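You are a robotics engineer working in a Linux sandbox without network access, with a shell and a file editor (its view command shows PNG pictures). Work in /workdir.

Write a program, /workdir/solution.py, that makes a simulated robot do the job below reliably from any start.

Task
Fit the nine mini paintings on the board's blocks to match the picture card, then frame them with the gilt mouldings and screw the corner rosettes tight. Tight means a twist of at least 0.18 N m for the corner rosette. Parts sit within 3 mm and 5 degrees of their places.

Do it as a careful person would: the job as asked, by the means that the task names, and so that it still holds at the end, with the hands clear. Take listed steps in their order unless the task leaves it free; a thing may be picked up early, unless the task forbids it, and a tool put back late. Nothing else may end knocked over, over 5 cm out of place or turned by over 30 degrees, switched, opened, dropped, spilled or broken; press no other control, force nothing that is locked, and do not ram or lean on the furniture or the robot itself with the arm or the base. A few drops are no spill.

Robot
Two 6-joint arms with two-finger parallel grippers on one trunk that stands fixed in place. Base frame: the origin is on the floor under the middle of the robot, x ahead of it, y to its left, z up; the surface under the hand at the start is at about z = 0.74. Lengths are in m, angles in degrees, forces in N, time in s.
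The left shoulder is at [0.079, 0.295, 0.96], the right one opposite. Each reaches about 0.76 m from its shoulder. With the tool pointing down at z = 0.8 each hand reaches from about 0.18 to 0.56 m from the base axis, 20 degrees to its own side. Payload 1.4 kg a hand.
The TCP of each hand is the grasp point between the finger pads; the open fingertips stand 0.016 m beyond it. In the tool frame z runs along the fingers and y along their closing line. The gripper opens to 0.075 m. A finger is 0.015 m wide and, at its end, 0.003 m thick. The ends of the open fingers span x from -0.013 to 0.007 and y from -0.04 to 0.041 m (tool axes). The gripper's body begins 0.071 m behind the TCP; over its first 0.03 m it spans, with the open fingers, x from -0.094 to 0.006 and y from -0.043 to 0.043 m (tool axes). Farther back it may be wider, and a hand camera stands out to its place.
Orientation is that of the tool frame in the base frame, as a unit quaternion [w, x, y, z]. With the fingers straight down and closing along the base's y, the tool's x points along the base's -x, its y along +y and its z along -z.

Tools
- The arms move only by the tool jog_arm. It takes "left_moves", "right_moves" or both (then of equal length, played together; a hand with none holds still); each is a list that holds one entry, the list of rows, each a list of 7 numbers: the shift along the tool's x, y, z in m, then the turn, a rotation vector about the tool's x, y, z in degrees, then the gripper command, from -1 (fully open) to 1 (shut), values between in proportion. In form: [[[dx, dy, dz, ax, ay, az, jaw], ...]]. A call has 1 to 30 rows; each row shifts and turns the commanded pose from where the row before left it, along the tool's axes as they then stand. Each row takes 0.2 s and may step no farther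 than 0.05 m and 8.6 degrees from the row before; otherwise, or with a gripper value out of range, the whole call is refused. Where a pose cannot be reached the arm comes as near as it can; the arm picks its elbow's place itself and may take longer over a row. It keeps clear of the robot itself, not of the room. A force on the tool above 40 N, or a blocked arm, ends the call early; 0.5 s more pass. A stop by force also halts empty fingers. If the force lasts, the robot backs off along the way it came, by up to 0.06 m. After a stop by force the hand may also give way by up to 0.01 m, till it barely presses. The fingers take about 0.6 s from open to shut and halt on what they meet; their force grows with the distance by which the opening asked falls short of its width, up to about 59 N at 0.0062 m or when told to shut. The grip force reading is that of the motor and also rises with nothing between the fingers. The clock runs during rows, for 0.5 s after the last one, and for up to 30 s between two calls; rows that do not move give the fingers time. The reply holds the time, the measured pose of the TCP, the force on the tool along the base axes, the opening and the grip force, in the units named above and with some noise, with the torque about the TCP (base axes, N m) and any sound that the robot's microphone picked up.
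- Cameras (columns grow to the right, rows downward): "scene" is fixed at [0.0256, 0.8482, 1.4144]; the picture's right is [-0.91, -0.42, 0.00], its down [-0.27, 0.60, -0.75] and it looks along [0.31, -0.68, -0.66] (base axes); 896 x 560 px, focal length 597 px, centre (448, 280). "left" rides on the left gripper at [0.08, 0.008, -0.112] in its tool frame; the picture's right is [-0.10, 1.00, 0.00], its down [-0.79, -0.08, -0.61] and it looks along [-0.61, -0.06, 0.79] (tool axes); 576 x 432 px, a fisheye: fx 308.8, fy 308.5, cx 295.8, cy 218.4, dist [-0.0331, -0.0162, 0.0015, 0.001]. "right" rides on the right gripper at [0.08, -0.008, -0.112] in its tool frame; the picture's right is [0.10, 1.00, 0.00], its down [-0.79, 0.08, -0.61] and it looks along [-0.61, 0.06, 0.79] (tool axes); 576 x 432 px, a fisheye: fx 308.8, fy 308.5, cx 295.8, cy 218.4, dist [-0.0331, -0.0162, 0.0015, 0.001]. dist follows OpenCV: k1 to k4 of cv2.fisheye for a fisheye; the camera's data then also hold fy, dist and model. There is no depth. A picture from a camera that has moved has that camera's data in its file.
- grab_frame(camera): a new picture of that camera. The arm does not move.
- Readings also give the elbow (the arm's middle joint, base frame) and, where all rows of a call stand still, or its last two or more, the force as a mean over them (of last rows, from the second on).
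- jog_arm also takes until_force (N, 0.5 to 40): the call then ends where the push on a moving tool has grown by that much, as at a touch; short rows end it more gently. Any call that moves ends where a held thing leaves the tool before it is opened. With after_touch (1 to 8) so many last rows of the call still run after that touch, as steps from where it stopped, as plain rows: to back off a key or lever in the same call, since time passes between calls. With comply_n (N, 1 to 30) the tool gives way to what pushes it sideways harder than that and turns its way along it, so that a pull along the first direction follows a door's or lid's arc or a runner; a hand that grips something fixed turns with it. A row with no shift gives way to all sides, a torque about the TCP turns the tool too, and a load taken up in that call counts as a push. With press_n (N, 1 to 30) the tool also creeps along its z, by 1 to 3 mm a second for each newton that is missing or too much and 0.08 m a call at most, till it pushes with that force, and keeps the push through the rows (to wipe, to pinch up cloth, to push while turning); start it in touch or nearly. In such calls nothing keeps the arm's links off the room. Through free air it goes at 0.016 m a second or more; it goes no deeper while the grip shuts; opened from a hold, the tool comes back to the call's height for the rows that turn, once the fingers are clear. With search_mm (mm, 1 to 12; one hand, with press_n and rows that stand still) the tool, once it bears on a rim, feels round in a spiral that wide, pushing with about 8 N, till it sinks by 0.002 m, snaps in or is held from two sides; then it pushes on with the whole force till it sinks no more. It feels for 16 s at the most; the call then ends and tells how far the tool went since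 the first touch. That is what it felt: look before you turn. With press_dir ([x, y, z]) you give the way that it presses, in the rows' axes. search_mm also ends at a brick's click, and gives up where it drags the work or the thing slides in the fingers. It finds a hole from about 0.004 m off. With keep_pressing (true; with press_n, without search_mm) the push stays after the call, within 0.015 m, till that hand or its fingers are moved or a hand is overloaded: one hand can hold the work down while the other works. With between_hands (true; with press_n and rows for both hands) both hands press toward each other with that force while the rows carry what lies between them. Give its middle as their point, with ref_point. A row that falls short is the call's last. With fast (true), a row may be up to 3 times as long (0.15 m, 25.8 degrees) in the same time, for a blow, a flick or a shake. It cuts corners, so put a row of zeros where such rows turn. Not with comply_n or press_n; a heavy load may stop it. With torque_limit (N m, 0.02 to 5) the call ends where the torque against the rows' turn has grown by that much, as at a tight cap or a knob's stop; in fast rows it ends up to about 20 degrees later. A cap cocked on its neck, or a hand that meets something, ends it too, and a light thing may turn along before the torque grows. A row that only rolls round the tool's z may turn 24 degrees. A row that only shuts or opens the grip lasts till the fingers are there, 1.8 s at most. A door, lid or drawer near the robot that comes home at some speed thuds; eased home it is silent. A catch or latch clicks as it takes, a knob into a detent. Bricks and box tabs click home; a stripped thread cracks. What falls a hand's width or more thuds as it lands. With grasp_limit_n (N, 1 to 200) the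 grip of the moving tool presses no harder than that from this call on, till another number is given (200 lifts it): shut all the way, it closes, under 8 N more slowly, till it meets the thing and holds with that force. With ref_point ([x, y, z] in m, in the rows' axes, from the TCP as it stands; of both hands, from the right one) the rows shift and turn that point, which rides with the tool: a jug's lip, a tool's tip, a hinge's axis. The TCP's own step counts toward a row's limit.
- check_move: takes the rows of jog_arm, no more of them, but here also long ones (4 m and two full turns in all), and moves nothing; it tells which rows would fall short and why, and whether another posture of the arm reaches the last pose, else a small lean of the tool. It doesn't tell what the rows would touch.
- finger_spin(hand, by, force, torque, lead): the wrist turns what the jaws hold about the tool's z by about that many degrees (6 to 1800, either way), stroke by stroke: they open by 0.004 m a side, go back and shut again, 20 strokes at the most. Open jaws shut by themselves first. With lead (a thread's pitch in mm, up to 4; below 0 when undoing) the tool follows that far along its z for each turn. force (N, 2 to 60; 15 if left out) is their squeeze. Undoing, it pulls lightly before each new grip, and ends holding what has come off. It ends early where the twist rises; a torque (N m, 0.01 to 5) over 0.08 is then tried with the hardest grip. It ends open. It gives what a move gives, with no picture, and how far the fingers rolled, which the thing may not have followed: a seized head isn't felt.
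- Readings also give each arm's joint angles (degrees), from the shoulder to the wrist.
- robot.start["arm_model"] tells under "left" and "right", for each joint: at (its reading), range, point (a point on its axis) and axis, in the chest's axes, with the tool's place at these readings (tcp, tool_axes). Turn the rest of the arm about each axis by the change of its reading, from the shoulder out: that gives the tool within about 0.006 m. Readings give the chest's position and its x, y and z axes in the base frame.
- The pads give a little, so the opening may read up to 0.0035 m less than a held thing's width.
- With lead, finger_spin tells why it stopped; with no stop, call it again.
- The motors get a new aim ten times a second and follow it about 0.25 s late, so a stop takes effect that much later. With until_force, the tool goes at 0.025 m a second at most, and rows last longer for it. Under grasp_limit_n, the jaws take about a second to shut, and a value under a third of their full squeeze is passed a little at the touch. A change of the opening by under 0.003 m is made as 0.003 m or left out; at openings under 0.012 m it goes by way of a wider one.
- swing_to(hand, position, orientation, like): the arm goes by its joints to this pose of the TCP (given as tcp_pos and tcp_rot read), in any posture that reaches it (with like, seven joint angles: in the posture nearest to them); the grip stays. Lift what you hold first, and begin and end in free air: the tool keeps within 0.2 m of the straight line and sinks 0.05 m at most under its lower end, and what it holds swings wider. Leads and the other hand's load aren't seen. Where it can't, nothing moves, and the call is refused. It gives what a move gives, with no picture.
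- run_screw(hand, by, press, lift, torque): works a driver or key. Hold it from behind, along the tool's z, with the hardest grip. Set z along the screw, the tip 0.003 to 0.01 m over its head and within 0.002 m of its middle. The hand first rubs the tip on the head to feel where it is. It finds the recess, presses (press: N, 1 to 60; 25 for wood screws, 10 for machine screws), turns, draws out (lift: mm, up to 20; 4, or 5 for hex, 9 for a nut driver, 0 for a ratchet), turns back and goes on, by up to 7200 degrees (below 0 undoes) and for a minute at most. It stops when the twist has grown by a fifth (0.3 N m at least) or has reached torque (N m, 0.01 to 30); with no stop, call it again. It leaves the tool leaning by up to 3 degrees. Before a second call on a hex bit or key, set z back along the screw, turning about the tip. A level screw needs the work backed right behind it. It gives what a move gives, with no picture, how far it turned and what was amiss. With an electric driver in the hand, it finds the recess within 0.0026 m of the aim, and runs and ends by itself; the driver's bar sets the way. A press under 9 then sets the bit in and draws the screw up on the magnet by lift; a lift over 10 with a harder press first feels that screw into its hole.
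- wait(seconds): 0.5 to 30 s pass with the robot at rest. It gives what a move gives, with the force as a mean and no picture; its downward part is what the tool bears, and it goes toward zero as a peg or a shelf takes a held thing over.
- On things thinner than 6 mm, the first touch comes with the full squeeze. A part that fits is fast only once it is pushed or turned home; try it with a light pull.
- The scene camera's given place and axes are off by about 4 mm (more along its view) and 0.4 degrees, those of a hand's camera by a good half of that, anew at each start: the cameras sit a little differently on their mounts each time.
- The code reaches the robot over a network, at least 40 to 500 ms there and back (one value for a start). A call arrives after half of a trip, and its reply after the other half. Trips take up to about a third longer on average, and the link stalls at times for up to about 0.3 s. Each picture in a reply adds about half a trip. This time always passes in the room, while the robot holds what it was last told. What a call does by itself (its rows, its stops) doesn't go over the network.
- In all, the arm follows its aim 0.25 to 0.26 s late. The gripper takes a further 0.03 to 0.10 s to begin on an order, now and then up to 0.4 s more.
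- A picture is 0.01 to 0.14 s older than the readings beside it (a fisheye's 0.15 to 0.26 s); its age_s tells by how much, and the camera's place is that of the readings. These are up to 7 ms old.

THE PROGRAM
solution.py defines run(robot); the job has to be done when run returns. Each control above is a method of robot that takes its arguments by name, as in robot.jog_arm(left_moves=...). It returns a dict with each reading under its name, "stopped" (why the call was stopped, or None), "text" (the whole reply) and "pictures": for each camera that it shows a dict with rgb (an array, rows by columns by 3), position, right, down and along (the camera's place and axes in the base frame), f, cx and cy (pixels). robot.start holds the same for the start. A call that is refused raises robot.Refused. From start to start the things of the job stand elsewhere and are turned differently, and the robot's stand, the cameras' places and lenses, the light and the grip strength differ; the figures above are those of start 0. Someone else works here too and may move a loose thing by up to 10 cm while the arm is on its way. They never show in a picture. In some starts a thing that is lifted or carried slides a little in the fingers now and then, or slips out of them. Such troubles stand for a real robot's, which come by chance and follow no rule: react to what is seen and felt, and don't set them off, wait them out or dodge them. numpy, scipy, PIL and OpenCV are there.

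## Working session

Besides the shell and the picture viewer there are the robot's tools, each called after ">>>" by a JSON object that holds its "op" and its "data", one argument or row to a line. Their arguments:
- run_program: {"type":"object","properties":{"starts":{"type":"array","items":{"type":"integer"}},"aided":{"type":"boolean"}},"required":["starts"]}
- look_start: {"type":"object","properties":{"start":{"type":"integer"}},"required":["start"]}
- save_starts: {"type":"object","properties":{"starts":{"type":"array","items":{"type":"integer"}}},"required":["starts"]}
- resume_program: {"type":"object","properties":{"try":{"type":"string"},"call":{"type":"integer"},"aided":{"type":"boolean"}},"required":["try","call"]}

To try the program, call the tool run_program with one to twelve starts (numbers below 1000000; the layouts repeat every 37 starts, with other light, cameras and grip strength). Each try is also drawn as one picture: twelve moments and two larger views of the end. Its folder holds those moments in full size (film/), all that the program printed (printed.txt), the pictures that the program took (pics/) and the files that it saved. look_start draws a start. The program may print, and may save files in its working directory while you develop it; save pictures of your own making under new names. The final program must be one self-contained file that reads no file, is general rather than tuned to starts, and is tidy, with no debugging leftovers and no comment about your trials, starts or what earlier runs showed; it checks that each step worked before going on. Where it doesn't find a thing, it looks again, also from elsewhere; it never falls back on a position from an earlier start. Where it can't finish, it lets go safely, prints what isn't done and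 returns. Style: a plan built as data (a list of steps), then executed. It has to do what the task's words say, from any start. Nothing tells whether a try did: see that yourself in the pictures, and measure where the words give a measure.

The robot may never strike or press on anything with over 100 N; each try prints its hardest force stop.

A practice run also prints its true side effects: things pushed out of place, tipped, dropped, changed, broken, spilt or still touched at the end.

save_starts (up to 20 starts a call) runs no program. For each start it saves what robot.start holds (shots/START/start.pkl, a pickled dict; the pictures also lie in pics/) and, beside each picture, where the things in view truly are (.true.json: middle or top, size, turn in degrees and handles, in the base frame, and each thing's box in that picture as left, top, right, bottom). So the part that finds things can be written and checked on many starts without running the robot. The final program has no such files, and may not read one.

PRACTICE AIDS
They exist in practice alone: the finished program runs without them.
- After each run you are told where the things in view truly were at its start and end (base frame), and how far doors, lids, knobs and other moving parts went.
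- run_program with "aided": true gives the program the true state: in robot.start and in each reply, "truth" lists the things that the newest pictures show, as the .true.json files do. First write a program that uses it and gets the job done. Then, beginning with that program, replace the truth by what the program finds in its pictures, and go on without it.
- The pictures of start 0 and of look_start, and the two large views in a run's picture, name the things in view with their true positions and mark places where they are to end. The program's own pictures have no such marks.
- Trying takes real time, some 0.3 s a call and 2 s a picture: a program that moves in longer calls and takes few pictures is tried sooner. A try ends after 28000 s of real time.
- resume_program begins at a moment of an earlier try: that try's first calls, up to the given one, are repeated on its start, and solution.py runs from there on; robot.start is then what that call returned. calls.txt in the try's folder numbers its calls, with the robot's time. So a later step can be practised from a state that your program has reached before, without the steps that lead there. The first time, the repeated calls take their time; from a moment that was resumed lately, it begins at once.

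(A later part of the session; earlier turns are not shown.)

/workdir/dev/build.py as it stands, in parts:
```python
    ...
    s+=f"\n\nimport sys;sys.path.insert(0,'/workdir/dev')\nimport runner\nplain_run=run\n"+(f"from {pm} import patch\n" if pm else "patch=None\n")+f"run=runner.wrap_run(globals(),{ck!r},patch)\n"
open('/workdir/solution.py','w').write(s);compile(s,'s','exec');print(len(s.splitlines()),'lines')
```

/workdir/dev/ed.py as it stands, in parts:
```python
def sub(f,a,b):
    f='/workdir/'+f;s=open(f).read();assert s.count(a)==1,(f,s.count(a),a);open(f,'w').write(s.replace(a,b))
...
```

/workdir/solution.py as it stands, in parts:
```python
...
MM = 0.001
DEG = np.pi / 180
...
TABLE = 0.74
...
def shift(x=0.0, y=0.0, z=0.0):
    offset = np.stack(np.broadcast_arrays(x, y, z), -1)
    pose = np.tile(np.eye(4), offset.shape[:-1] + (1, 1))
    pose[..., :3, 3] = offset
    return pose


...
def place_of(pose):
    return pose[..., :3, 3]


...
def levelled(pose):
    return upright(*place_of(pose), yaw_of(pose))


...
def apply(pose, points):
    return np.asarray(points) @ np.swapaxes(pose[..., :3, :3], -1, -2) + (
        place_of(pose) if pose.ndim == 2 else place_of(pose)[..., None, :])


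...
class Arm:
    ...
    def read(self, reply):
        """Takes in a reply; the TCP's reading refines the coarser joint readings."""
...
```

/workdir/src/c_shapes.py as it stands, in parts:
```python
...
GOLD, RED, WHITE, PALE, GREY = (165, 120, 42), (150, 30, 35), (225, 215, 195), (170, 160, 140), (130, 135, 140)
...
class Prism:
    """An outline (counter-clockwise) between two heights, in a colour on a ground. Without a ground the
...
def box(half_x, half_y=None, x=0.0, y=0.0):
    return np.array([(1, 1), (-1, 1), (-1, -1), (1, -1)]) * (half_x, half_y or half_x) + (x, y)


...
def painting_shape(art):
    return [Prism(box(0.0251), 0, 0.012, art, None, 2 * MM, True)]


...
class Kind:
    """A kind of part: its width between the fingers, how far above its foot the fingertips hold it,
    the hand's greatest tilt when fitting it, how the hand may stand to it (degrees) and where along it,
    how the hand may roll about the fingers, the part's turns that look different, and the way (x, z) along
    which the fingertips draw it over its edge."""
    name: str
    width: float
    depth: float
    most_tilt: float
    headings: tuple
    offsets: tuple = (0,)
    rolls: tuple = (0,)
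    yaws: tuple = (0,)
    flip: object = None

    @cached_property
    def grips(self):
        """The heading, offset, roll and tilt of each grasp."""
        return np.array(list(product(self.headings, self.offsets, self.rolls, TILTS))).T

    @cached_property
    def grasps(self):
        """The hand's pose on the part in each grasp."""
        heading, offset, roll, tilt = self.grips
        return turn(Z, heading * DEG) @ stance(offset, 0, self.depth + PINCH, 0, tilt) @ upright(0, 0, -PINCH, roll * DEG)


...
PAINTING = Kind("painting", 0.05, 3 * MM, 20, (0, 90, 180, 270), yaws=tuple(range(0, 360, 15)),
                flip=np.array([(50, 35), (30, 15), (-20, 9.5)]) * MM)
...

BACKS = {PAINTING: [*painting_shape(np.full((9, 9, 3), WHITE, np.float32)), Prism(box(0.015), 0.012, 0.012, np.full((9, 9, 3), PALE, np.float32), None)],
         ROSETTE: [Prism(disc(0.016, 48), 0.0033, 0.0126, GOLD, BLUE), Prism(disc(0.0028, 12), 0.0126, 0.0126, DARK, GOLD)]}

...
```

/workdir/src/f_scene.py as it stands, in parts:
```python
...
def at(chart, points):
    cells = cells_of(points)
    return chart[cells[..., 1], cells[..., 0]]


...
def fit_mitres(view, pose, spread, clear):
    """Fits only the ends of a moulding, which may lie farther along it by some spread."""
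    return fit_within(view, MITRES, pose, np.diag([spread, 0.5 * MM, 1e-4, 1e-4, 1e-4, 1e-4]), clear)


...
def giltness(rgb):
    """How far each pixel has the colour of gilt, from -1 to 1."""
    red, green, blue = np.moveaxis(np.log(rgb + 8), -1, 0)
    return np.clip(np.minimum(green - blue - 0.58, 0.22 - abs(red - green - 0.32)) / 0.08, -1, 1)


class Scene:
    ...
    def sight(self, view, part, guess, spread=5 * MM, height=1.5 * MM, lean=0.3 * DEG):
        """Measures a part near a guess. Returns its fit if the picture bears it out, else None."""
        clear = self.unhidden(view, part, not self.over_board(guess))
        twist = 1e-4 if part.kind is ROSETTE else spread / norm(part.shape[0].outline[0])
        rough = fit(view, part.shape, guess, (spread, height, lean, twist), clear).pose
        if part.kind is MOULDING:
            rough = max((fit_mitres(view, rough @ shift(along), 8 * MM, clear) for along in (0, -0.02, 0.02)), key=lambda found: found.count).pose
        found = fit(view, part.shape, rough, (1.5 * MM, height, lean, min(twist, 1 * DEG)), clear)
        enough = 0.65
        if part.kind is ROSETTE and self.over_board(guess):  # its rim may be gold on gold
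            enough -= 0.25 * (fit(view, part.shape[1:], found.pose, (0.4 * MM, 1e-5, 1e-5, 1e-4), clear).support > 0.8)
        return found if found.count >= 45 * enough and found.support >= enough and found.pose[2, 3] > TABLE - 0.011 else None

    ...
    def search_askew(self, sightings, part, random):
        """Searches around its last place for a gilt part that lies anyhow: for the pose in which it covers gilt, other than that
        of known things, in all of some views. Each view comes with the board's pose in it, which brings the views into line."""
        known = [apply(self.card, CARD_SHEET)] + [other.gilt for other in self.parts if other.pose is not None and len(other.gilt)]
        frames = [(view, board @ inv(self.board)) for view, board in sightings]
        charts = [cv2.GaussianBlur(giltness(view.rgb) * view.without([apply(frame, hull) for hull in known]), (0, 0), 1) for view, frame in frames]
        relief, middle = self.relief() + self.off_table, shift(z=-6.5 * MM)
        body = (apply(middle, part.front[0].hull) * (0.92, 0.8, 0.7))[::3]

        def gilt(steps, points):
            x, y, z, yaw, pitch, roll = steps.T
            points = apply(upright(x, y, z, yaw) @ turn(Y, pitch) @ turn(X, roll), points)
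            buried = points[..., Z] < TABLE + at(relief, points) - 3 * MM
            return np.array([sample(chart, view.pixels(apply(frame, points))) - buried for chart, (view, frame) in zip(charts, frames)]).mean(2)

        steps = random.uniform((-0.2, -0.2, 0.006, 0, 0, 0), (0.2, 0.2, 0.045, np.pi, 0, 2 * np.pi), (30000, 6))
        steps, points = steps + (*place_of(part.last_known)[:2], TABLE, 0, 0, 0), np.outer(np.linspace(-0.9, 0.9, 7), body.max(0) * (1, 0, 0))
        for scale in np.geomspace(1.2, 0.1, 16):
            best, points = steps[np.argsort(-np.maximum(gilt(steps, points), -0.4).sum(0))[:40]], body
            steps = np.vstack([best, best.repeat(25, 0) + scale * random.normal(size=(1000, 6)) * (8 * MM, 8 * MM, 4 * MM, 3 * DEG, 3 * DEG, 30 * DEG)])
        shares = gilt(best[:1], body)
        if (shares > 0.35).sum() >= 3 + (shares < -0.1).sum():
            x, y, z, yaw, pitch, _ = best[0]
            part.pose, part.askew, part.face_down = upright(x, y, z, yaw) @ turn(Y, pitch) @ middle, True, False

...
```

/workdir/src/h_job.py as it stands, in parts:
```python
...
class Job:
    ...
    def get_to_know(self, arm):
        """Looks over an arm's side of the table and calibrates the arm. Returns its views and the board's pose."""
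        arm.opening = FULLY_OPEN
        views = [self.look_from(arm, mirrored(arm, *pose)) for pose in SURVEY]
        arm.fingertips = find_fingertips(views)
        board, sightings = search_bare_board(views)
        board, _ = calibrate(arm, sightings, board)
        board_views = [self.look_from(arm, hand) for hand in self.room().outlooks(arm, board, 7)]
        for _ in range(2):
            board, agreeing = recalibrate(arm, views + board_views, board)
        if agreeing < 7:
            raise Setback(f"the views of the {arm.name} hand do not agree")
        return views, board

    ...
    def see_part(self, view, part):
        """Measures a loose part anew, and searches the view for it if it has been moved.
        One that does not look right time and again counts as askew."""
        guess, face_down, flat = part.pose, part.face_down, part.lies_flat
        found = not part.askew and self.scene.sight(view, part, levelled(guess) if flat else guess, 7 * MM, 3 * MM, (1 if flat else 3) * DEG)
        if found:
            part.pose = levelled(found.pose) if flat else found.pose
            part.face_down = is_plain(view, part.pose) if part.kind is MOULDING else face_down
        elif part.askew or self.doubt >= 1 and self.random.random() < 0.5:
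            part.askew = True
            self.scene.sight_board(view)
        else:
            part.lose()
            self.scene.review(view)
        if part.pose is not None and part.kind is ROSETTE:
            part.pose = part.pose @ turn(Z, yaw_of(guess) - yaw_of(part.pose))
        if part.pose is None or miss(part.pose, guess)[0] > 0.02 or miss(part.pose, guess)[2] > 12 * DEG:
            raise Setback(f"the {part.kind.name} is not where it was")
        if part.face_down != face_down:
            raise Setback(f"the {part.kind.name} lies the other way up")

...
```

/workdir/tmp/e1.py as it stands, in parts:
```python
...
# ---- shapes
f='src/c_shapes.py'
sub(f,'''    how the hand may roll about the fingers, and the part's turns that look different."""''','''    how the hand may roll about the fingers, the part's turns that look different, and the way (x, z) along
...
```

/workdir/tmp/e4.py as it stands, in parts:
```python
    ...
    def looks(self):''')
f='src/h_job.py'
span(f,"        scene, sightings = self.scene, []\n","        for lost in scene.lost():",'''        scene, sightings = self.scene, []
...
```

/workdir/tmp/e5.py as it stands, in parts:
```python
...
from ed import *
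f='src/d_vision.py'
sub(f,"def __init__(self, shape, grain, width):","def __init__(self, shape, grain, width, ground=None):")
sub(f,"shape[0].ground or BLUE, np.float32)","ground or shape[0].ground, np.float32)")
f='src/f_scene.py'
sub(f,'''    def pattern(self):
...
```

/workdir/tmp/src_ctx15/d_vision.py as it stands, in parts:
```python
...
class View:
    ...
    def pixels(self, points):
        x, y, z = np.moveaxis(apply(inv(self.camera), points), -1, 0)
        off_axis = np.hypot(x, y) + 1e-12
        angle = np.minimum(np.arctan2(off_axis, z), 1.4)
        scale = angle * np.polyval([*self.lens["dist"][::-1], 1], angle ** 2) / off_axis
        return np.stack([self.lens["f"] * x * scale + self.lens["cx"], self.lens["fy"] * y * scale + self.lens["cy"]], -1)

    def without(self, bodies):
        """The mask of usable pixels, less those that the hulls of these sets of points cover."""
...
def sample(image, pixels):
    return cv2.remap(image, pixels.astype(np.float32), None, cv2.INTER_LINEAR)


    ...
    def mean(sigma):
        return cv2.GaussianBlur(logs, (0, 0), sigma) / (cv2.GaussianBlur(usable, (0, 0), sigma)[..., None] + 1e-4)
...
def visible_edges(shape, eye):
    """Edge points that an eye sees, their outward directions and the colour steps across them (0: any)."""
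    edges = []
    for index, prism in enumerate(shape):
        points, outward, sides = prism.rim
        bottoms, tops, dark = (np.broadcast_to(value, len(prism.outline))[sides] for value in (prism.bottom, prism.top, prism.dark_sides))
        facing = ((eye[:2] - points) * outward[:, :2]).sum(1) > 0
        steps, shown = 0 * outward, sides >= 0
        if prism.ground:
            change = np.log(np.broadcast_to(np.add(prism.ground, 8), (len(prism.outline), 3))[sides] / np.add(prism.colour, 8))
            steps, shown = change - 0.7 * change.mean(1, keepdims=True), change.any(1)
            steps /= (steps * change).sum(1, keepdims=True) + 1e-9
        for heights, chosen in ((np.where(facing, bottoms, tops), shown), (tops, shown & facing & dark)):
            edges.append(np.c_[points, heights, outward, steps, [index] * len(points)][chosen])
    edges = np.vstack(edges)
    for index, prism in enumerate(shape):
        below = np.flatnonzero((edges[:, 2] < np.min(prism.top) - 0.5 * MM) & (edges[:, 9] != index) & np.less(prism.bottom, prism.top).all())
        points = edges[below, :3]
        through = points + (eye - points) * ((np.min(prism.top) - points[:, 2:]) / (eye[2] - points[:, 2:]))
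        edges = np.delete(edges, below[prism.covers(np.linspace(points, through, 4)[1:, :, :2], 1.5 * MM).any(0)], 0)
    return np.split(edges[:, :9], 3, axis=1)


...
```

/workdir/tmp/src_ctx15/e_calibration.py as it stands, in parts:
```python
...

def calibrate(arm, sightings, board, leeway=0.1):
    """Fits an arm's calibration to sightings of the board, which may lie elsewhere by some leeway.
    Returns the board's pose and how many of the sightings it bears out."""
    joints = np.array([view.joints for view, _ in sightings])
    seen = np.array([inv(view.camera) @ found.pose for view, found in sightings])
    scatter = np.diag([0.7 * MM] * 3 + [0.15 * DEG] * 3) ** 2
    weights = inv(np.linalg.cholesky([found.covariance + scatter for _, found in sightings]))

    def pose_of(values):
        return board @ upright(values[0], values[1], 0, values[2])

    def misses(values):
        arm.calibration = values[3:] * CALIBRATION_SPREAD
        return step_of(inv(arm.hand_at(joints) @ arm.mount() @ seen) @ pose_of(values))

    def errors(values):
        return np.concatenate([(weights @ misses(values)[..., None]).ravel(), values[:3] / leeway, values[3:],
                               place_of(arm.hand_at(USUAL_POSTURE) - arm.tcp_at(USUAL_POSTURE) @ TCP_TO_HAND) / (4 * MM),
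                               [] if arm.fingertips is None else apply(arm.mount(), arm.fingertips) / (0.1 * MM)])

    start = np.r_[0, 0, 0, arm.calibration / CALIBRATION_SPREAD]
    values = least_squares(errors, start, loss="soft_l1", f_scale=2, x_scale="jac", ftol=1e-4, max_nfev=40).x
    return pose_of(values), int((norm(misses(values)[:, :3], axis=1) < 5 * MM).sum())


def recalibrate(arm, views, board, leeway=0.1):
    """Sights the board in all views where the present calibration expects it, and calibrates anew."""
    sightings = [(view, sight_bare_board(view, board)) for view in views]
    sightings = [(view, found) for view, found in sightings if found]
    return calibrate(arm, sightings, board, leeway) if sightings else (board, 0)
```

```bash
cd /workdir; python - <<'E'
import sys;sys.path.insert(0,'dev')
from ed import *
sub('src/c_shapes.py','''BACKS = {PAINTING: [*painting_shape(np.full((9, 9, 3), WHITE, np.float32)), Prism(box(0.015), 0.012, 0.012, np.full((9, 9, 3), PALE, np.float32), None)],''',
'''BACKS = {PAINTING: [*painting_shape(np.full((9, 9, 3), WHITE, np.float32)),
                    Prism(box(0.015), 0.012, 0.012, np.full((9, 9, 3), PALE, np.float32), None)],''')
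sub('src/d_vision.py','''        below = np.flatnonzero((edges[:, 2] < np.min(prism.top) - 0.5 * MM) & (edges[:, 9] != index) & np.less(prism.bottom, prism.top).all())
''','''        solid = np.less(prism.bottom, prism.top).all()
        below = np.flatnonzero((edges[:, 2] < np.min(prism.top) - 0.5 * MM) & (edges[:, 9] != index) & solid)
''')
sub('src/f_scene.py','''            rough = max((fit_mitres(view, rough @ shift(along), 8 * MM, clear) for along in (0, -0.02, 0.02)), key=lambda found: found.count).pose
''','''            slid = [fit_mitres(view, rough @ shift(along), 8 * MM, clear) for along in (0, -0.02, 0.02)]
            rough = max(slid, key=lambda found: found.count).pose
''')
sub('src/f_scene.py','''        for _ in range(2):
            *slope, height = linprog((0, 0, 1), -points - (0, 0, 1), -at(relief, apply(pose, points)), bounds=[(-0.2, 0.2)] * 2 + [(6 * MM, 1)]).x
''','''        bounds = [(-0.2, 0.2), (-0.2, 0.2), (6 * MM, 1)]
        for _ in range(2):
            *slope, height = linprog((0, 0, 1), -points - (0, 0, 1), -at(relief, apply(pose, points)), bounds=bounds).x
''')
sub('src/f_scene.py','''        charts = [cv2.GaussianBlur(giltness(view.rgb) * view.without([apply(frame, hull) for hull in known]), (0, 0), 1) for view, frame in frames]
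''','''        charts = [cv2.GaussianBlur(giltness(view.rgb) * view.without([apply(frame, hull) for hull in known]), (0, 0), 1)
                  for view, frame in frames]
''')
sub('src/f_scene.py','''            return np.array([sample(chart, view.pixels(apply(frame, points))) - buried for chart, (view, frame) in zip(charts, frames)]).mean(2)
''','''            seen = [sample(chart, view.pixels(apply(frame, points))) for chart, (view, frame) in zip(charts, frames)]
            return (np.array(seen) - buried).mean(2)
''')
sub('src/f_scene.py','''        steps, points = steps + (*place_of(part.last_known)[:2], TABLE, 0, 0, 0), np.outer(np.linspace(-0.9, 0.9, 7), body.max(0) * (1, 0, 0))
''','''        steps += (*place_of(part.last_known)[:2], TABLE, 0, 0, 0)
        points, spread = np.outer(np.linspace(-0.9, 0.9, 7), body.max(0) * (1, 0, 0)), (8 * MM, 8 * MM, 4 * MM, 3 * DEG, 3 * DEG, 30 * DEG)
''')
sub('src/f_scene.py','''random.normal(size=(1000, 6)) * (8 * MM, 8 * MM, 4 * MM, 3 * DEG, 3 * DEG, 30 * DEG)])''','''random.normal(size=(1000, 6)) * spread])''')
sub('src/h_job.py','''        found = not part.askew and self.scene.sight(view, part, levelled(guess) if flat else guess, 7 * MM, 3 * MM, (1 if flat else 3) * DEG)
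''','''        expected, lean = (levelled(guess), 1 * DEG) if flat else (guess, 3 * DEG)
        found = not part.askew and self.scene.sight(view, part, expected, 7 * MM, 3 * MM, lean)
''')
sub('src/e_calibration.py','''def calibrate(arm, sightings, board, leeway=0.1):
    """Fits an arm's calibration to sightings of the board, which may lie elsewhere by some leeway.
    Returns the board's pose and how many of the sightings it bears out."""''','''def calibrate(arm, sightings, board):
    """Fits an arm's calibration to sightings of the board, whose pose is known only roughly.
    Returns the board's pose and how many of the sightings it bears out."""''')
sub('src/e_calibration.py','values[:3] / leeway','values[:3] / 0.1')
sub('src/e_calibration.py','def recalibrate(arm, views, board, leeway=0.1):','def recalibrate(arm, views, board):')
sub('src/e_calibration.py','calibrate(arm, sightings, board, leeway) if','calibrate(arm, sightings, board) if')
sub('src/c_shapes.py','''    how the hand may roll about the fingers, the part's turns that look different, and the way (x, z) along
    which the fingertips draw it over its edge."""''','''    how the hand may roll about the fingers, the part's turns that look different, and the way (x, z) along
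    which the fingertips draw it over its edge, if it is small enough for that."""''')
E
grep -n "leeway" src/*.py dev/runner.py; python dev/build.py; python - <<'E'
import ast,re,collections
s=open('/workdir/solution.py').read();t=ast.parse(s)
names=collections.Counter(re.findall(r'[A-Za-z_][A-Za-z_0-9]*',re.sub(r'"""[\s\S]*?"""|#.*','',s)))
defs=set()
for n in ast.walk(t):
    if isinstance(n,(ast.FunctionDef,ast.ClassDef)): defs.add(n.name)
    if isinstance(n,ast.Name) and isinstance(n.ctx,ast.Store): defs.add(n.id)
    if isinstance(n,ast.Attribute) and isinstance(n.ctx,ast.Store): defs.add(n.attr)
    if isinstance(n,ast.alias): defs.add(n.asname or n.name)
print('once:',[d for d in defs if names[d]<2])
for f in ast.walk(t):
    if isinstance(f,ast.FunctionDef):
        used={n.id for n in ast.walk(f) if isinstance(n,ast.Name) and isinstance(n.ctx,ast.Load)}
        st={n.id for n in ast.walk(f) if isinstance(n,ast.Name) and isinstance(n.ctx,ast.Store)}|{a.arg for a in f.args.args}
        u=st-used-{'_','self'}
        if u: print(f.name,u)
E
awk 'length>140{print FNR": "length}' solution.py; cp -r src tmp/src_ctx16; python dev/build.py dev
```

```text
2280 lines
once: []
2287 lines
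```

>>> {"op": "run_program", "data": {
  "starts": [7401,7405,7409,7413,7418,7423,7428,7434],
  "aided": true
}}

```text
start 7401: the program ran to its end; ended at 2486 s after 1532 calls; force stops 0; side effects: none; picture: runs/055_start7401/film.png
truly, at the start (base frame, m): mounting board middle [0.345, 0.066, 0.757], turned -89.0 degrees; mini painting middle [0.526, 0.31, 0.746], turned -119.0 degrees; mini painting middle [0.25, 0.308, 0.746], turned 29.0 degrees; mini painting middle [0.553, 0.169, 0.746], turned -113.0 degrees; mini painting middle [0.604, 0.531, 0.746], turned -139.0 degrees; mini painting middle [0.25, 0.518, 0.746], turned -93.0 degrees; mini painting middle [0.568, 0.419, 0.746], turned -44.0 degrees; mini painting middle [0.372, 0.267, 0.746], turned 171.0 degrees; mini painting middle [0.541, 0.067, 0.746], turned -176.0 degrees; mini painting middle [0.339, 0.363, 0.746], turned 34.0 degrees; gilt moulding middle [0.38, -0.09, 0.747], turned 0.0 degrees; gilt moulding middle [0.42, -0.146, 0.747], turned 176.0 degrees; gilt moulding middle [0.331, -0.231, 0.747], turned -14.0 degrees; gilt moulding middle [0.361, -0.444, 0.747], turned 169.0 degrees; corner rosette middle [0.244, -0.364, 0.746], turned 175.0 degrees; corner rosette middle [0.216, -0.134, 0.746], turned -70.0 degrees
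truly, at the end (base frame, m): mounting board middle [0.368, 0.041, 0.757], turned -96.0 degrees; mini painting middle [0.441, 0.099, 0.762], turned -96.0 degrees; mini painting middle [0.434, 0.034, 0.762], turned -96.0 degrees; mini painting middle [0.427, -0.032, 0.762], turned -96.0 degrees; mini painting middle [0.375, 0.106, 0.762], turned -96.0 degrees; mini painting middle [0.368, 0.041, 0.762], turned -96.0 degrees; mini painting middle [0.362, -0.025, 0.762], turned -96.0 degrees; mini painting middle [0.31, 0.113, 0.762], turned -96.0 degrees; mini painting middle [0.303, 0.048, 0.762], turned -96.0 degrees; mini painting middle [0.296, -0.018, 0.762], turned -96.0 degrees; gilt moulding middle [0.482, 0.028, 0.759], turned 84.0 degrees; gilt moulding middle [0.38, 0.155, 0.759], turned 174.0 degrees; gilt moulding middle [0.355, -0.073, 0.759], turned -6.0 degrees; gilt moulding middle [0.254, 0.053, 0.759], turned -96.0 degrees; corner rosette middle [0.242, -0.061, 0.772], turned 115.0 degrees; corner rosette middle [0.266, 0.167, 0.772], turned -72.0 degrees
Done.

start 7405: the program ran to its end; ended at 2811 s after 1448 calls; force stops 0; side effects: none; picture: runs/055_start7405/film.png
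truly, at the start (base frame, m): mounting board middle [0.49, 0.1, 0.757], turned -173.0 degrees; mini painting middle [0.412, 0.592, 0.746], turned 155.0 degrees; mini painting middle [0.427, 0.294, 0.746], turned 116.0 degrees; mini painting middle [0.553, 0.292, 0.746], turned -61.0 degrees; mini painting middle [0.444, 0.495, 0.746], turned 131.0 degrees; mini painting middle [0.316, 0.458, 0.746], turned 106.0 degrees; mini painting middle [0.505, 0.403, 0.746], turned -124.0 degrees; mini painting middle [0.406, 0.373, 0.746], turned -172.0 degrees; mini painting middle [0.528, 0.534, 0.746], turned -165.0 degrees; mini painting middle [0.595, 0.399, 0.746], turned -76.0 degrees; gilt moulding middle [0.409, -0.079, 0.747], turned -4.0 degrees; gilt moulding middle [0.465, -0.149, 0.747], turned 176.0 degrees; gilt moulding middle [0.554, -0.209, 0.747], turned -4.0 degrees; gilt moulding middle [0.531, -0.413, 0.747], turned 158.0 degrees; corner rosette middle [0.587, -0.3, 0.746], turned 160.0 degrees; corner rosette middle [0.446, -0.3, 0.746], turned 17.0 degrees
truly, at the end (base frame, m): mounting board middle [0.481, 0.098, 0.757], turned 179.0 degrees; mini painting middle [0.548, 0.163, 0.762], turned -91.0 degrees; mini painting middle [0.547, 0.097, 0.762], turned -90.0 degrees; mini painting middle [0.546, 0.031, 0.762], turned -92.0 degrees; mini painting middle [0.482, 0.164, 0.762], turned -91.0 degrees; mini painting middle [0.481, 0.098, 0.762], turned -91.0 degrees; mini painting middle [0.48, 0.032, 0.762], turned -91.0 degrees; mini painting middle [0.416, 0.165, 0.762], turned -91.0 degrees; mini painting middle [0.415, 0.099, 0.762], turned -92.0 degrees; mini painting middle [0.414, 0.033, 0.762], turned -91.0 degrees; gilt moulding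 middle [0.484, 0.213, 0.759], turned 179.0 degrees; gilt moulding middle [0.367, 0.1, 0.759], turned -91.0 degrees; gilt moulding middle [0.596, 0.096, 0.759], turned 89.0 degrees; gilt moulding middle [0.48, -0.017, 0.759], turned -1.0 degrees; corner rosette middle [0.368, 0.215, 0.772], turned -163.0 degrees; corner rosette middle [0.594, -0.019, 0.772], turned 142.0 degrees
Done.

start 7409: the program ran to its end; ended at 2848 s after 1696 calls; force stops 0; side effects: none; picture: runs/055_start7409/film.png
truly, at the start (base frame, m): mounting board middle [0.449, -0.011, 0.757], turned -91.0 degrees; mini painting middle [0.576, 0.299, 0.746], turned -34.0 degrees; mini painting middle [0.382, 0.293, 0.746], turned 3.0 degrees; mini painting middle [0.438, 0.479, 0.746], turned -87.0 degrees; mini painting middle [0.661, 0.288, 0.746], turned 3.0 degrees; mini painting middle [0.481, 0.346, 0.746], turned -46.0 degrees; mini painting middle [0.647, 0.014, 0.746], turned 53.0 degrees; mini painting middle [0.65, 0.412, 0.746], turned 102.0 degrees; mini painting middle [0.527, 0.186, 0.746], turned 73.0 degrees; mini painting middle [0.614, 0.179, 0.746], turned -19.0 degrees; gilt moulding middle [0.503, -0.201, 0.747], turned 0.0 degrees; gilt moulding middle [0.468, -0.254, 0.747], turned 178.0 degrees; gilt moulding middle [0.515, -0.308, 0.747], turned 177.0 degrees; gilt moulding middle [0.469, -0.362, 0.747], turned 1.0 degrees; corner rosette middle [0.365, -0.459, 0.746], turned -125.0 degrees; corner rosette middle [0.469, -0.43, 0.746], turned 6.0 degrees
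truly, at the end (base frame, m): mounting board middle [0.419, 0.002, 0.757], turned -97.0 degrees; mini painting middle [0.493, 0.059, 0.762], turned -97.0 degrees; mini painting middle [0.484, -0.007, 0.762], turned -97.0 degrees; mini painting middle [0.477, -0.072, 0.762], turned -97.0 degrees; mini painting middle [0.427, 0.067, 0.762], turned -97.0 degrees; mini painting middle [0.42, 0.001, 0.762], turned -97.0 degrees; mini painting middle [0.411, -0.063, 0.762], turned -97.0 degrees; mini painting middle [0.362, 0.075, 0.762], turned -96.0 degrees; mini painting middle [0.354, 0.01, 0.762], turned -97.0 degrees; mini painting middle [0.346, -0.055, 0.762], turned -97.0 degrees; gilt moulding middle [0.406, -0.112, 0.759], turned -7.0 degrees; gilt moulding middle [0.306, 0.016, 0.759], turned -97.0 degrees; gilt moulding middle [0.435, 0.117, 0.759], turned 173.0 degrees; gilt moulding middle [0.534, -0.012, 0.759], turned 83.0 degrees; corner rosette middle [0.291, -0.098, 0.772], turned -124.0 degrees; corner rosette middle [0.32, 0.13, 0.772], turned 29.0 degrees
start rosette 2: the rosette does not go onto its stud
tighten rosette 1: the rosette is not where the hand expects it
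Done.

start 7413: the program ran to its end; ended at 2486 s after 1516 calls; force stops 0; side effects: none; picture: runs/055_start7413/film.png
truly, at the start (base frame, m): mounting board middle [0.43, -0.01, 0.757], turned -90.0 degrees; mini painting middle [0.563, 0.279, 0.746], turned -37.0 degrees; mini painting middle [0.278, 0.185, 0.746], turned 173.0 degrees; mini painting middle [0.361, 0.262, 0.746], turned -22.0 degrees; mini painting middle [0.454, 0.385, 0.746], turned 74.0 degrees; mini painting middle [0.35, 0.366, 0.746], turned -67.0 degrees; mini painting middle [0.446, 0.279, 0.746], turned -83.0 degrees; mini painting middle [0.322, 0.465, 0.746], turned -167.0 degrees; mini painting middle [0.478, 0.175, 0.746], turned -50.0 degrees; mini painting middle [0.547, 0.379, 0.746], turned 167.0 degrees; gilt moulding middle [0.458, -0.18, 0.747], turned 5.0 degrees; gilt moulding middle [0.377, -0.289, 0.747], turned -177.0 degrees; gilt moulding middle [0.265, -0.004, 0.747], turned 94.0 degrees; gilt moulding middle [0.528, -0.386, 0.747], turned -19.0 degrees; corner rosette middle [0.558, -0.509, 0.746], turned 20.0 degrees; corner rosette middle [0.481, -0.474, 0.746], turned -69.0 degrees
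truly, at the end (base frame, m): mounting board middle [0.403, 0.02, 0.757], turned -93.0 degrees; mini painting middle [0.472, 0.082, 0.762], turned -93.0 degrees; mini painting middle [0.469, 0.016, 0.762], turned -93.0 degrees; mini painting middle [0.465, -0.05, 0.762], turned -94.0 degrees; mini painting middle [0.407, 0.085, 0.762], turned -94.0 degrees; mini painting middle [0.403, 0.02, 0.762], turned -95.0 degrees; mini painting middle [0.399, -0.047, 0.762], turned -93.0 degrees; mini painting middle [0.341, 0.089, 0.762], turned -93.0 degrees; mini painting middle [0.337, 0.023, 0.762], turned -93.0 degrees; mini painting middle [0.333, -0.042, 0.762], turned -94.0 degrees; gilt moulding middle [0.409, 0.134, 0.759], turned 177.0 degrees; gilt moulding middle [0.288, 0.026, 0.759], turned -93.0 degrees; gilt moulding middle [0.517, 0.013, 0.759], turned 87.0 degrees; gilt moulding middle [0.396, -0.095, 0.759], turned -3.0 degrees; corner rosette middle [0.294, 0.141, 0.772], turned 38.0 degrees; corner rosette middle [0.281, -0.089, 0.772], turned -50.0 degrees
bring the board within reach: the painting is not where it was
lay moulding 2: stopped in row 3 (right hand): the arm was blocked; the commanded pose is now the measured one
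lay moulding 2: stopped in row 3 (right hand): the arm was blocked; the commanded pose is now the measured one
tighten rosette 1: the rosette is not where the hand expects it
Done.

start 7418: the program ran to its end; ended at 2694 s after 1585 calls; force stops 0; side effects: none; picture: runs/055_start7418/film.png
truly, at the start (base frame, m): mounting board middle [0.465, -0.005, 0.757], turned -101.0 degrees; mini painting middle [0.477, 0.361, 0.746], turned 8.0 degrees; mini painting middle [0.306, 0.188, 0.746], turned -91.0 degrees; mini painting middle [0.722, 0.335, 0.746], turned -96.0 degrees; mini painting middle [0.562, 0.326, 0.746], turned -143.0 degrees; mini painting middle [0.368, 0.367, 0.746], turned -92.0 degrees; mini painting middle [0.437, 0.283, 0.746], turned 77.0 degrees; mini painting middle [0.317, 0.283, 0.746], turned 78.0 degrees; mini painting middle [0.504, 0.211, 0.746], turned -178.0 degrees; mini painting middle [0.3, 0.456, 0.746], turned -152.0 degrees; gilt moulding middle [0.453, -0.201, 0.747], turned 0.0 degrees; gilt moulding middle [0.408, -0.287, 0.747], turned 175.0 degrees; gilt moulding middle [0.259, -0.049, 0.747], turned -95.0 degrees; gilt moulding middle [0.591, -0.378, 0.747], turned -85.0 degrees; corner rosette middle [0.275, -0.359, 0.746], turned 8.0 degrees; corner rosette middle [0.316, -0.411, 0.746], turned -4.0 degrees
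truly, at the end (base frame, m): mounting board middle [0.456, 0.0, 0.757], turned -92.0 degrees; mini painting middle [0.523, 0.064, 0.762], turned -92.0 degrees; mini painting middle [0.522, -0.002, 0.762], turned -91.0 degrees; mini painting middle [0.52, -0.068, 0.762], turned -90.0 degrees; mini painting middle [0.457, 0.065, 0.762], turned -91.0 degrees; mini painting middle [0.455, 0.0, 0.762], turned -92.0 degrees; mini painting middle [0.454, -0.067, 0.762], turned -91.0 degrees; mini painting middle [0.392, 0.067, 0.762], turned -92.0 degrees; mini painting middle [0.39, 0.001, 0.762], turned -92.0 degrees; mini painting middle [0.388, -0.065, 0.762], turned -91.0 degrees; gilt moulding middle [0.57, -0.004, 0.759], turned 88.0 degrees; gilt moulding middle [0.341, 0.003, 0.759], turned -92.0 degrees; gilt moulding middle [0.459, 0.114, 0.759], turned 178.0 degrees; gilt moulding middle [0.453, -0.115, 0.759], turned -2.0 degrees; corner rosette middle [0.344, 0.118, 0.772], turned 14.0 degrees; corner rosette middle [0.338, -0.112, 0.772], turned 16.0 degrees
fit painting 1: the painting is not where it was
fit painting 4: the painting is not where it was
Done.

start 7423: the program ran to its end; ended at 3026 s after 1808 calls; force stops 0; side effects: none; picture: runs/055_start7423/film.png
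truly, at the start (base frame, m): mounting board middle [0.478, -0.021, 0.757], turned -23.0 degrees; mini painting middle [0.44, 0.212, 0.746], turned 128.0 degrees; mini painting middle [0.291, 0.275, 0.746], turned 25.0 degrees; mini painting middle [0.531, 0.462, 0.746], turned 110.0 degrees; mini painting middle [0.301, 0.353, 0.746], turned 80.0 degrees; mini painting middle [0.272, 0.437, 0.746], turned 133.0 degrees; mini painting middle [0.372, 0.339, 0.746], turned 90.0 degrees; mini painting middle [0.469, 0.324, 0.746], turned -57.0 degrees; mini painting middle [0.604, 0.275, 0.746], turned 28.0 degrees; mini painting middle [0.444, 0.501, 0.746], turned 5.0 degrees; gilt moulding middle [0.66, -0.373, 0.747], turned 106.0 degrees; gilt moulding middle [0.45, -0.234, 0.747], turned 172.0 degrees; gilt moulding middle [0.404, -0.31, 0.747], turned -177.0 degrees; gilt moulding middle [0.456, -0.369, 0.747], turned 0.0 degrees; corner rosette middle [0.417, -0.524, 0.746], turned -12.0 degrees; corner rosette middle [0.357, -0.554, 0.746], turned -91.0 degrees
truly, at the end (base frame, m): mounting board middle [0.46, -0.015, 0.757], turned -10.0 degrees; mini painting middle [0.536, 0.039, 0.762], turned -100.0 degrees; mini painting middle [0.525, -0.026, 0.762], turned -100.0 degrees; mini painting middle [0.514, -0.091, 0.762], turned -100.0 degrees; mini painting middle [0.471, 0.05, 0.762], turned -99.0 degrees; mini painting middle [0.46, -0.015, 0.762], turned -101.0 degrees; mini painting middle [0.449, -0.08, 0.762], turned -100.0 degrees; mini painting middle [0.406, 0.061, 0.762], turned -100.0 degrees; mini painting middle [0.395, -0.004, 0.762], turned -100.0 degrees; mini painting middle [0.384, -0.069, 0.762], turned -100.0 degrees; gilt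 moulding middle [0.347, 0.004, 0.759], turned -100.0 degrees; gilt moulding middle [0.44, -0.128, 0.759], turned -10.0 degrees; gilt moulding middle [0.48, 0.098, 0.759], turned 170.0 degrees; gilt moulding middle [0.574, -0.035, 0.759], turned 80.0 degrees; corner rosette middle [0.554, -0.148, 0.772], turned 27.0 degrees; corner rosette middle [0.327, -0.109, 0.772], turned -79.0 degrees
fit painting 1: the painting does not sit in its place
start rosette 4: the rosette does not go onto its stud
Done.

start 7428: the program ran to its end; ended at 2828 s after 1697 calls; force stops 0; side effects: none; picture: runs/055_start7428/film.png
truly, at the start (base frame, m): mounting board middle [0.459, 0.021, 0.757], turned -93.0 degrees; mini painting middle [0.54, 0.416, 0.746], turned -160.0 degrees; mini painting middle [0.65, 0.223, 0.746], turned -90.0 degrees; mini painting middle [0.602, 0.319, 0.746], turned -41.0 degrees; mini painting middle [0.431, 0.457, 0.746], turned -86.0 degrees; mini painting middle [0.458, 0.341, 0.746], turned 84.0 degrees; mini painting middle [0.371, 0.205, 0.746], turned -27.0 degrees; mini painting middle [0.715, 0.349, 0.746], turned 89.0 degrees; mini painting middle [0.563, 0.225, 0.746], turned 25.0 degrees; mini painting middle [0.585, 0.514, 0.746], turned 178.0 degrees; gilt moulding middle [0.431, -0.147, 0.747], turned -3.0 degrees; gilt moulding middle [0.633, -0.378, 0.747], turned -5.0 degrees; gilt moulding middle [0.463, -0.209, 0.747], turned -174.0 degrees; gilt moulding middle [0.566, -0.318, 0.747], turned -2.0 degrees; corner rosette middle [0.361, -0.271, 0.746], turned 160.0 degrees; corner rosette middle [0.322, -0.352, 0.746], turned -97.0 degrees
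truly, at the end (base frame, m): mounting board middle [0.444, 0.021, 0.757], turned -91.0 degrees; mini painting middle [0.511, 0.086, 0.762], turned -91.0 degrees; mini painting middle [0.51, 0.021, 0.762], turned -91.0 degrees; mini painting middle [0.509, -0.045, 0.762], turned -90.0 degrees; mini painting middle [0.445, 0.087, 0.762], turned -90.0 degrees; mini painting middle [0.445, 0.021, 0.762], turned -91.0 degrees; mini painting middle [0.444, -0.044, 0.762], turned -92.0 degrees; mini painting middle [0.379, 0.088, 0.762], turned -91.0 degrees; mini painting middle [0.378, 0.022, 0.762], turned -91.0 degrees; mini painting middle [0.378, -0.044, 0.762], turned -91.0 degrees; gilt moulding middle [0.443, -0.093, 0.759], turned 0.0 degrees; gilt moulding middle [0.33, 0.023, 0.759], turned -91.0 degrees; gilt moulding middle [0.446, 0.136, 0.759], turned 179.0 degrees; gilt moulding middle [0.56, 0.02, 0.759], turned 89.0 degrees; corner rosette middle [0.561, 0.135, 0.772], turned 108.0 degrees; corner rosette middle [0.558, -0.095, 0.772], turned 17.0 degrees
start rosette 3: stopped in row 8 (right hand): the held thing left the tool; the commanded pose is now the measured one
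Done.

start 7434: the program ran to its end; ended at 2371 s after 1454 calls; force stops 0; side effects: none; picture: runs/055_start7434/film.png
truly, at the start (base frame, m): mounting board middle [0.35, -0.031, 0.757], turned -90.0 degrees; mini painting middle [0.533, 0.079, 0.746], turned -16.0 degrees; mini painting middle [0.331, 0.181, 0.746], turned -1.0 degrees; mini painting middle [0.473, 0.235, 0.746], turned 83.0 degrees; mini painting middle [0.578, 0.322, 0.746], turned 88.0 degrees; mini painting middle [0.267, 0.448, 0.746], turned 125.0 degrees; mini painting middle [0.425, 0.331, 0.746], turned -65.0 degrees; mini painting middle [0.293, 0.351, 0.746], turned 15.0 degrees; mini painting middle [0.554, 0.176, 0.746], turned -17.0 degrees; mini painting middle [0.225, 0.267, 0.746], turned 180.0 degrees; gilt moulding middle [0.364, -0.193, 0.747], turned 2.0 degrees; gilt moulding middle [0.344, -0.241, 0.747], turned -179.0 degrees; gilt moulding middle [0.388, -0.291, 0.747], turned 176.0 degrees; gilt moulding middle [0.372, -0.449, 0.747], turned -65.0 degrees; corner rosette middle [0.247, -0.427, 0.746], turned -92.0 degrees; corner rosette middle [0.615, -0.44, 0.746], turned -2.0 degrees
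truly, at the end (base frame, m): mounting board middle [0.381, -0.023, 0.757], turned -93.0 degrees; mini painting middle [0.451, 0.039, 0.762], turned -93.0 degrees; mini painting middle [0.447, -0.027, 0.762], turned -93.0 degrees; mini painting middle [0.443, -0.092, 0.762], turned -93.0 degrees; mini painting middle [0.385, 0.042, 0.762], turned -93.0 degrees; mini painting middle [0.38, -0.023, 0.762], turned -93.0 degrees; mini painting middle [0.377, -0.089, 0.762], turned -93.0 degrees; mini painting middle [0.319, 0.047, 0.762], turned -93.0 degrees; mini painting middle [0.315, -0.019, 0.762], turned -93.0 degrees; mini painting middle [0.311, -0.085, 0.762], turned -93.0 degrees; gilt moulding middle [0.374, -0.137, 0.759], turned -3.0 degrees; gilt moulding middle [0.266, -0.017, 0.759], turned -94.0 degrees; gilt moulding middle [0.388, 0.091, 0.759], turned 177.0 degrees; gilt moulding middle [0.495, -0.03, 0.759], turned 86.0 degrees; corner rosette middle [0.489, -0.144, 0.772], turned -75.0 degrees; corner rosette middle [0.259, -0.131, 0.772], turned 7.0 degrees
Done.
```

```bash
cd /workdir; ls dev; for s in 7409 7413 7418 7423 7428; do echo == $s; grep -n "SETBACK" runs/055_start$s/trace.txt | cut -c1-200; done
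```

```text
N
SKIP
__pycache__
ba.py
base.py
bfit.py
build.py
darm.py
e1.py
e2.py
e3.py
ed.py
epv.py
exp.py
fl.sh
lab.py
layouts.py
mont.py
mv.py
old
p_drag.py
p_drift.py
p_drop.py
p_exp.py
p_one.py
p_peck.py
p_roll.py
p_survey.py
runner.py
rv.py
t1.py
t10.py
t11.py
t12.py
t13.py
t14.py
t15.py
t16.py
t2.py
t20.py
t3.py
t4.py
t5.py
t6.py
t7.py
t8.py
t9.py
t_b3.py
t_back.py
t_board.py
t_board2.py
t_c.py
t_c2.py
t_ep.py
t_fd.py
t_find.py
t_flip.py
t_fp.py
t_gfp.py
t_gilt.py
t_gold.py
t_load.py
t_load2.py
t_meet.py
t_pd.py
t_pp.py
t_slip.py
t_x.py
tm.py
tr.sh
vis.py
== 7409
343: 796 1181.0  SETBACK Setback('the rosette does not go onto its stud')
489:1051 1619.7  SETBACK Setback('the rosette is not where the hand expects it')
== 7413
9:  78  188.9  SETBACK Setback('the painting is not where it was')
180: 445  650.0  SETBACK Setback('stopped in row 3 (right hand): the arm was blocked; the commanded pose is now the measured one')
250: 588  845.8  SETBACK Setback('stopped in row 3 (right hand): the arm was blocked; the commanded pose is now the measured one')
474:1028 1579.5  SETBACK Setback('the rosette is not where the hand expects it')
== 7418
36: 120  263.3  SETBACK Setback('the painting is not where it was')
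77: 224  410.2  SETBACK Setback('the painting is not where it was')
== 7423
49: 147  302.9  SETBACK Setback('the painting does not sit in its place')
462:1037 1543.4  SETBACK Setback('the rosette does not go onto its stud')
== 7428
374: 859 1292.2  SETBACK Setback('stopped in row 8 (right hand): the held thing left the tool; the commanded pose is now the measured one')
```

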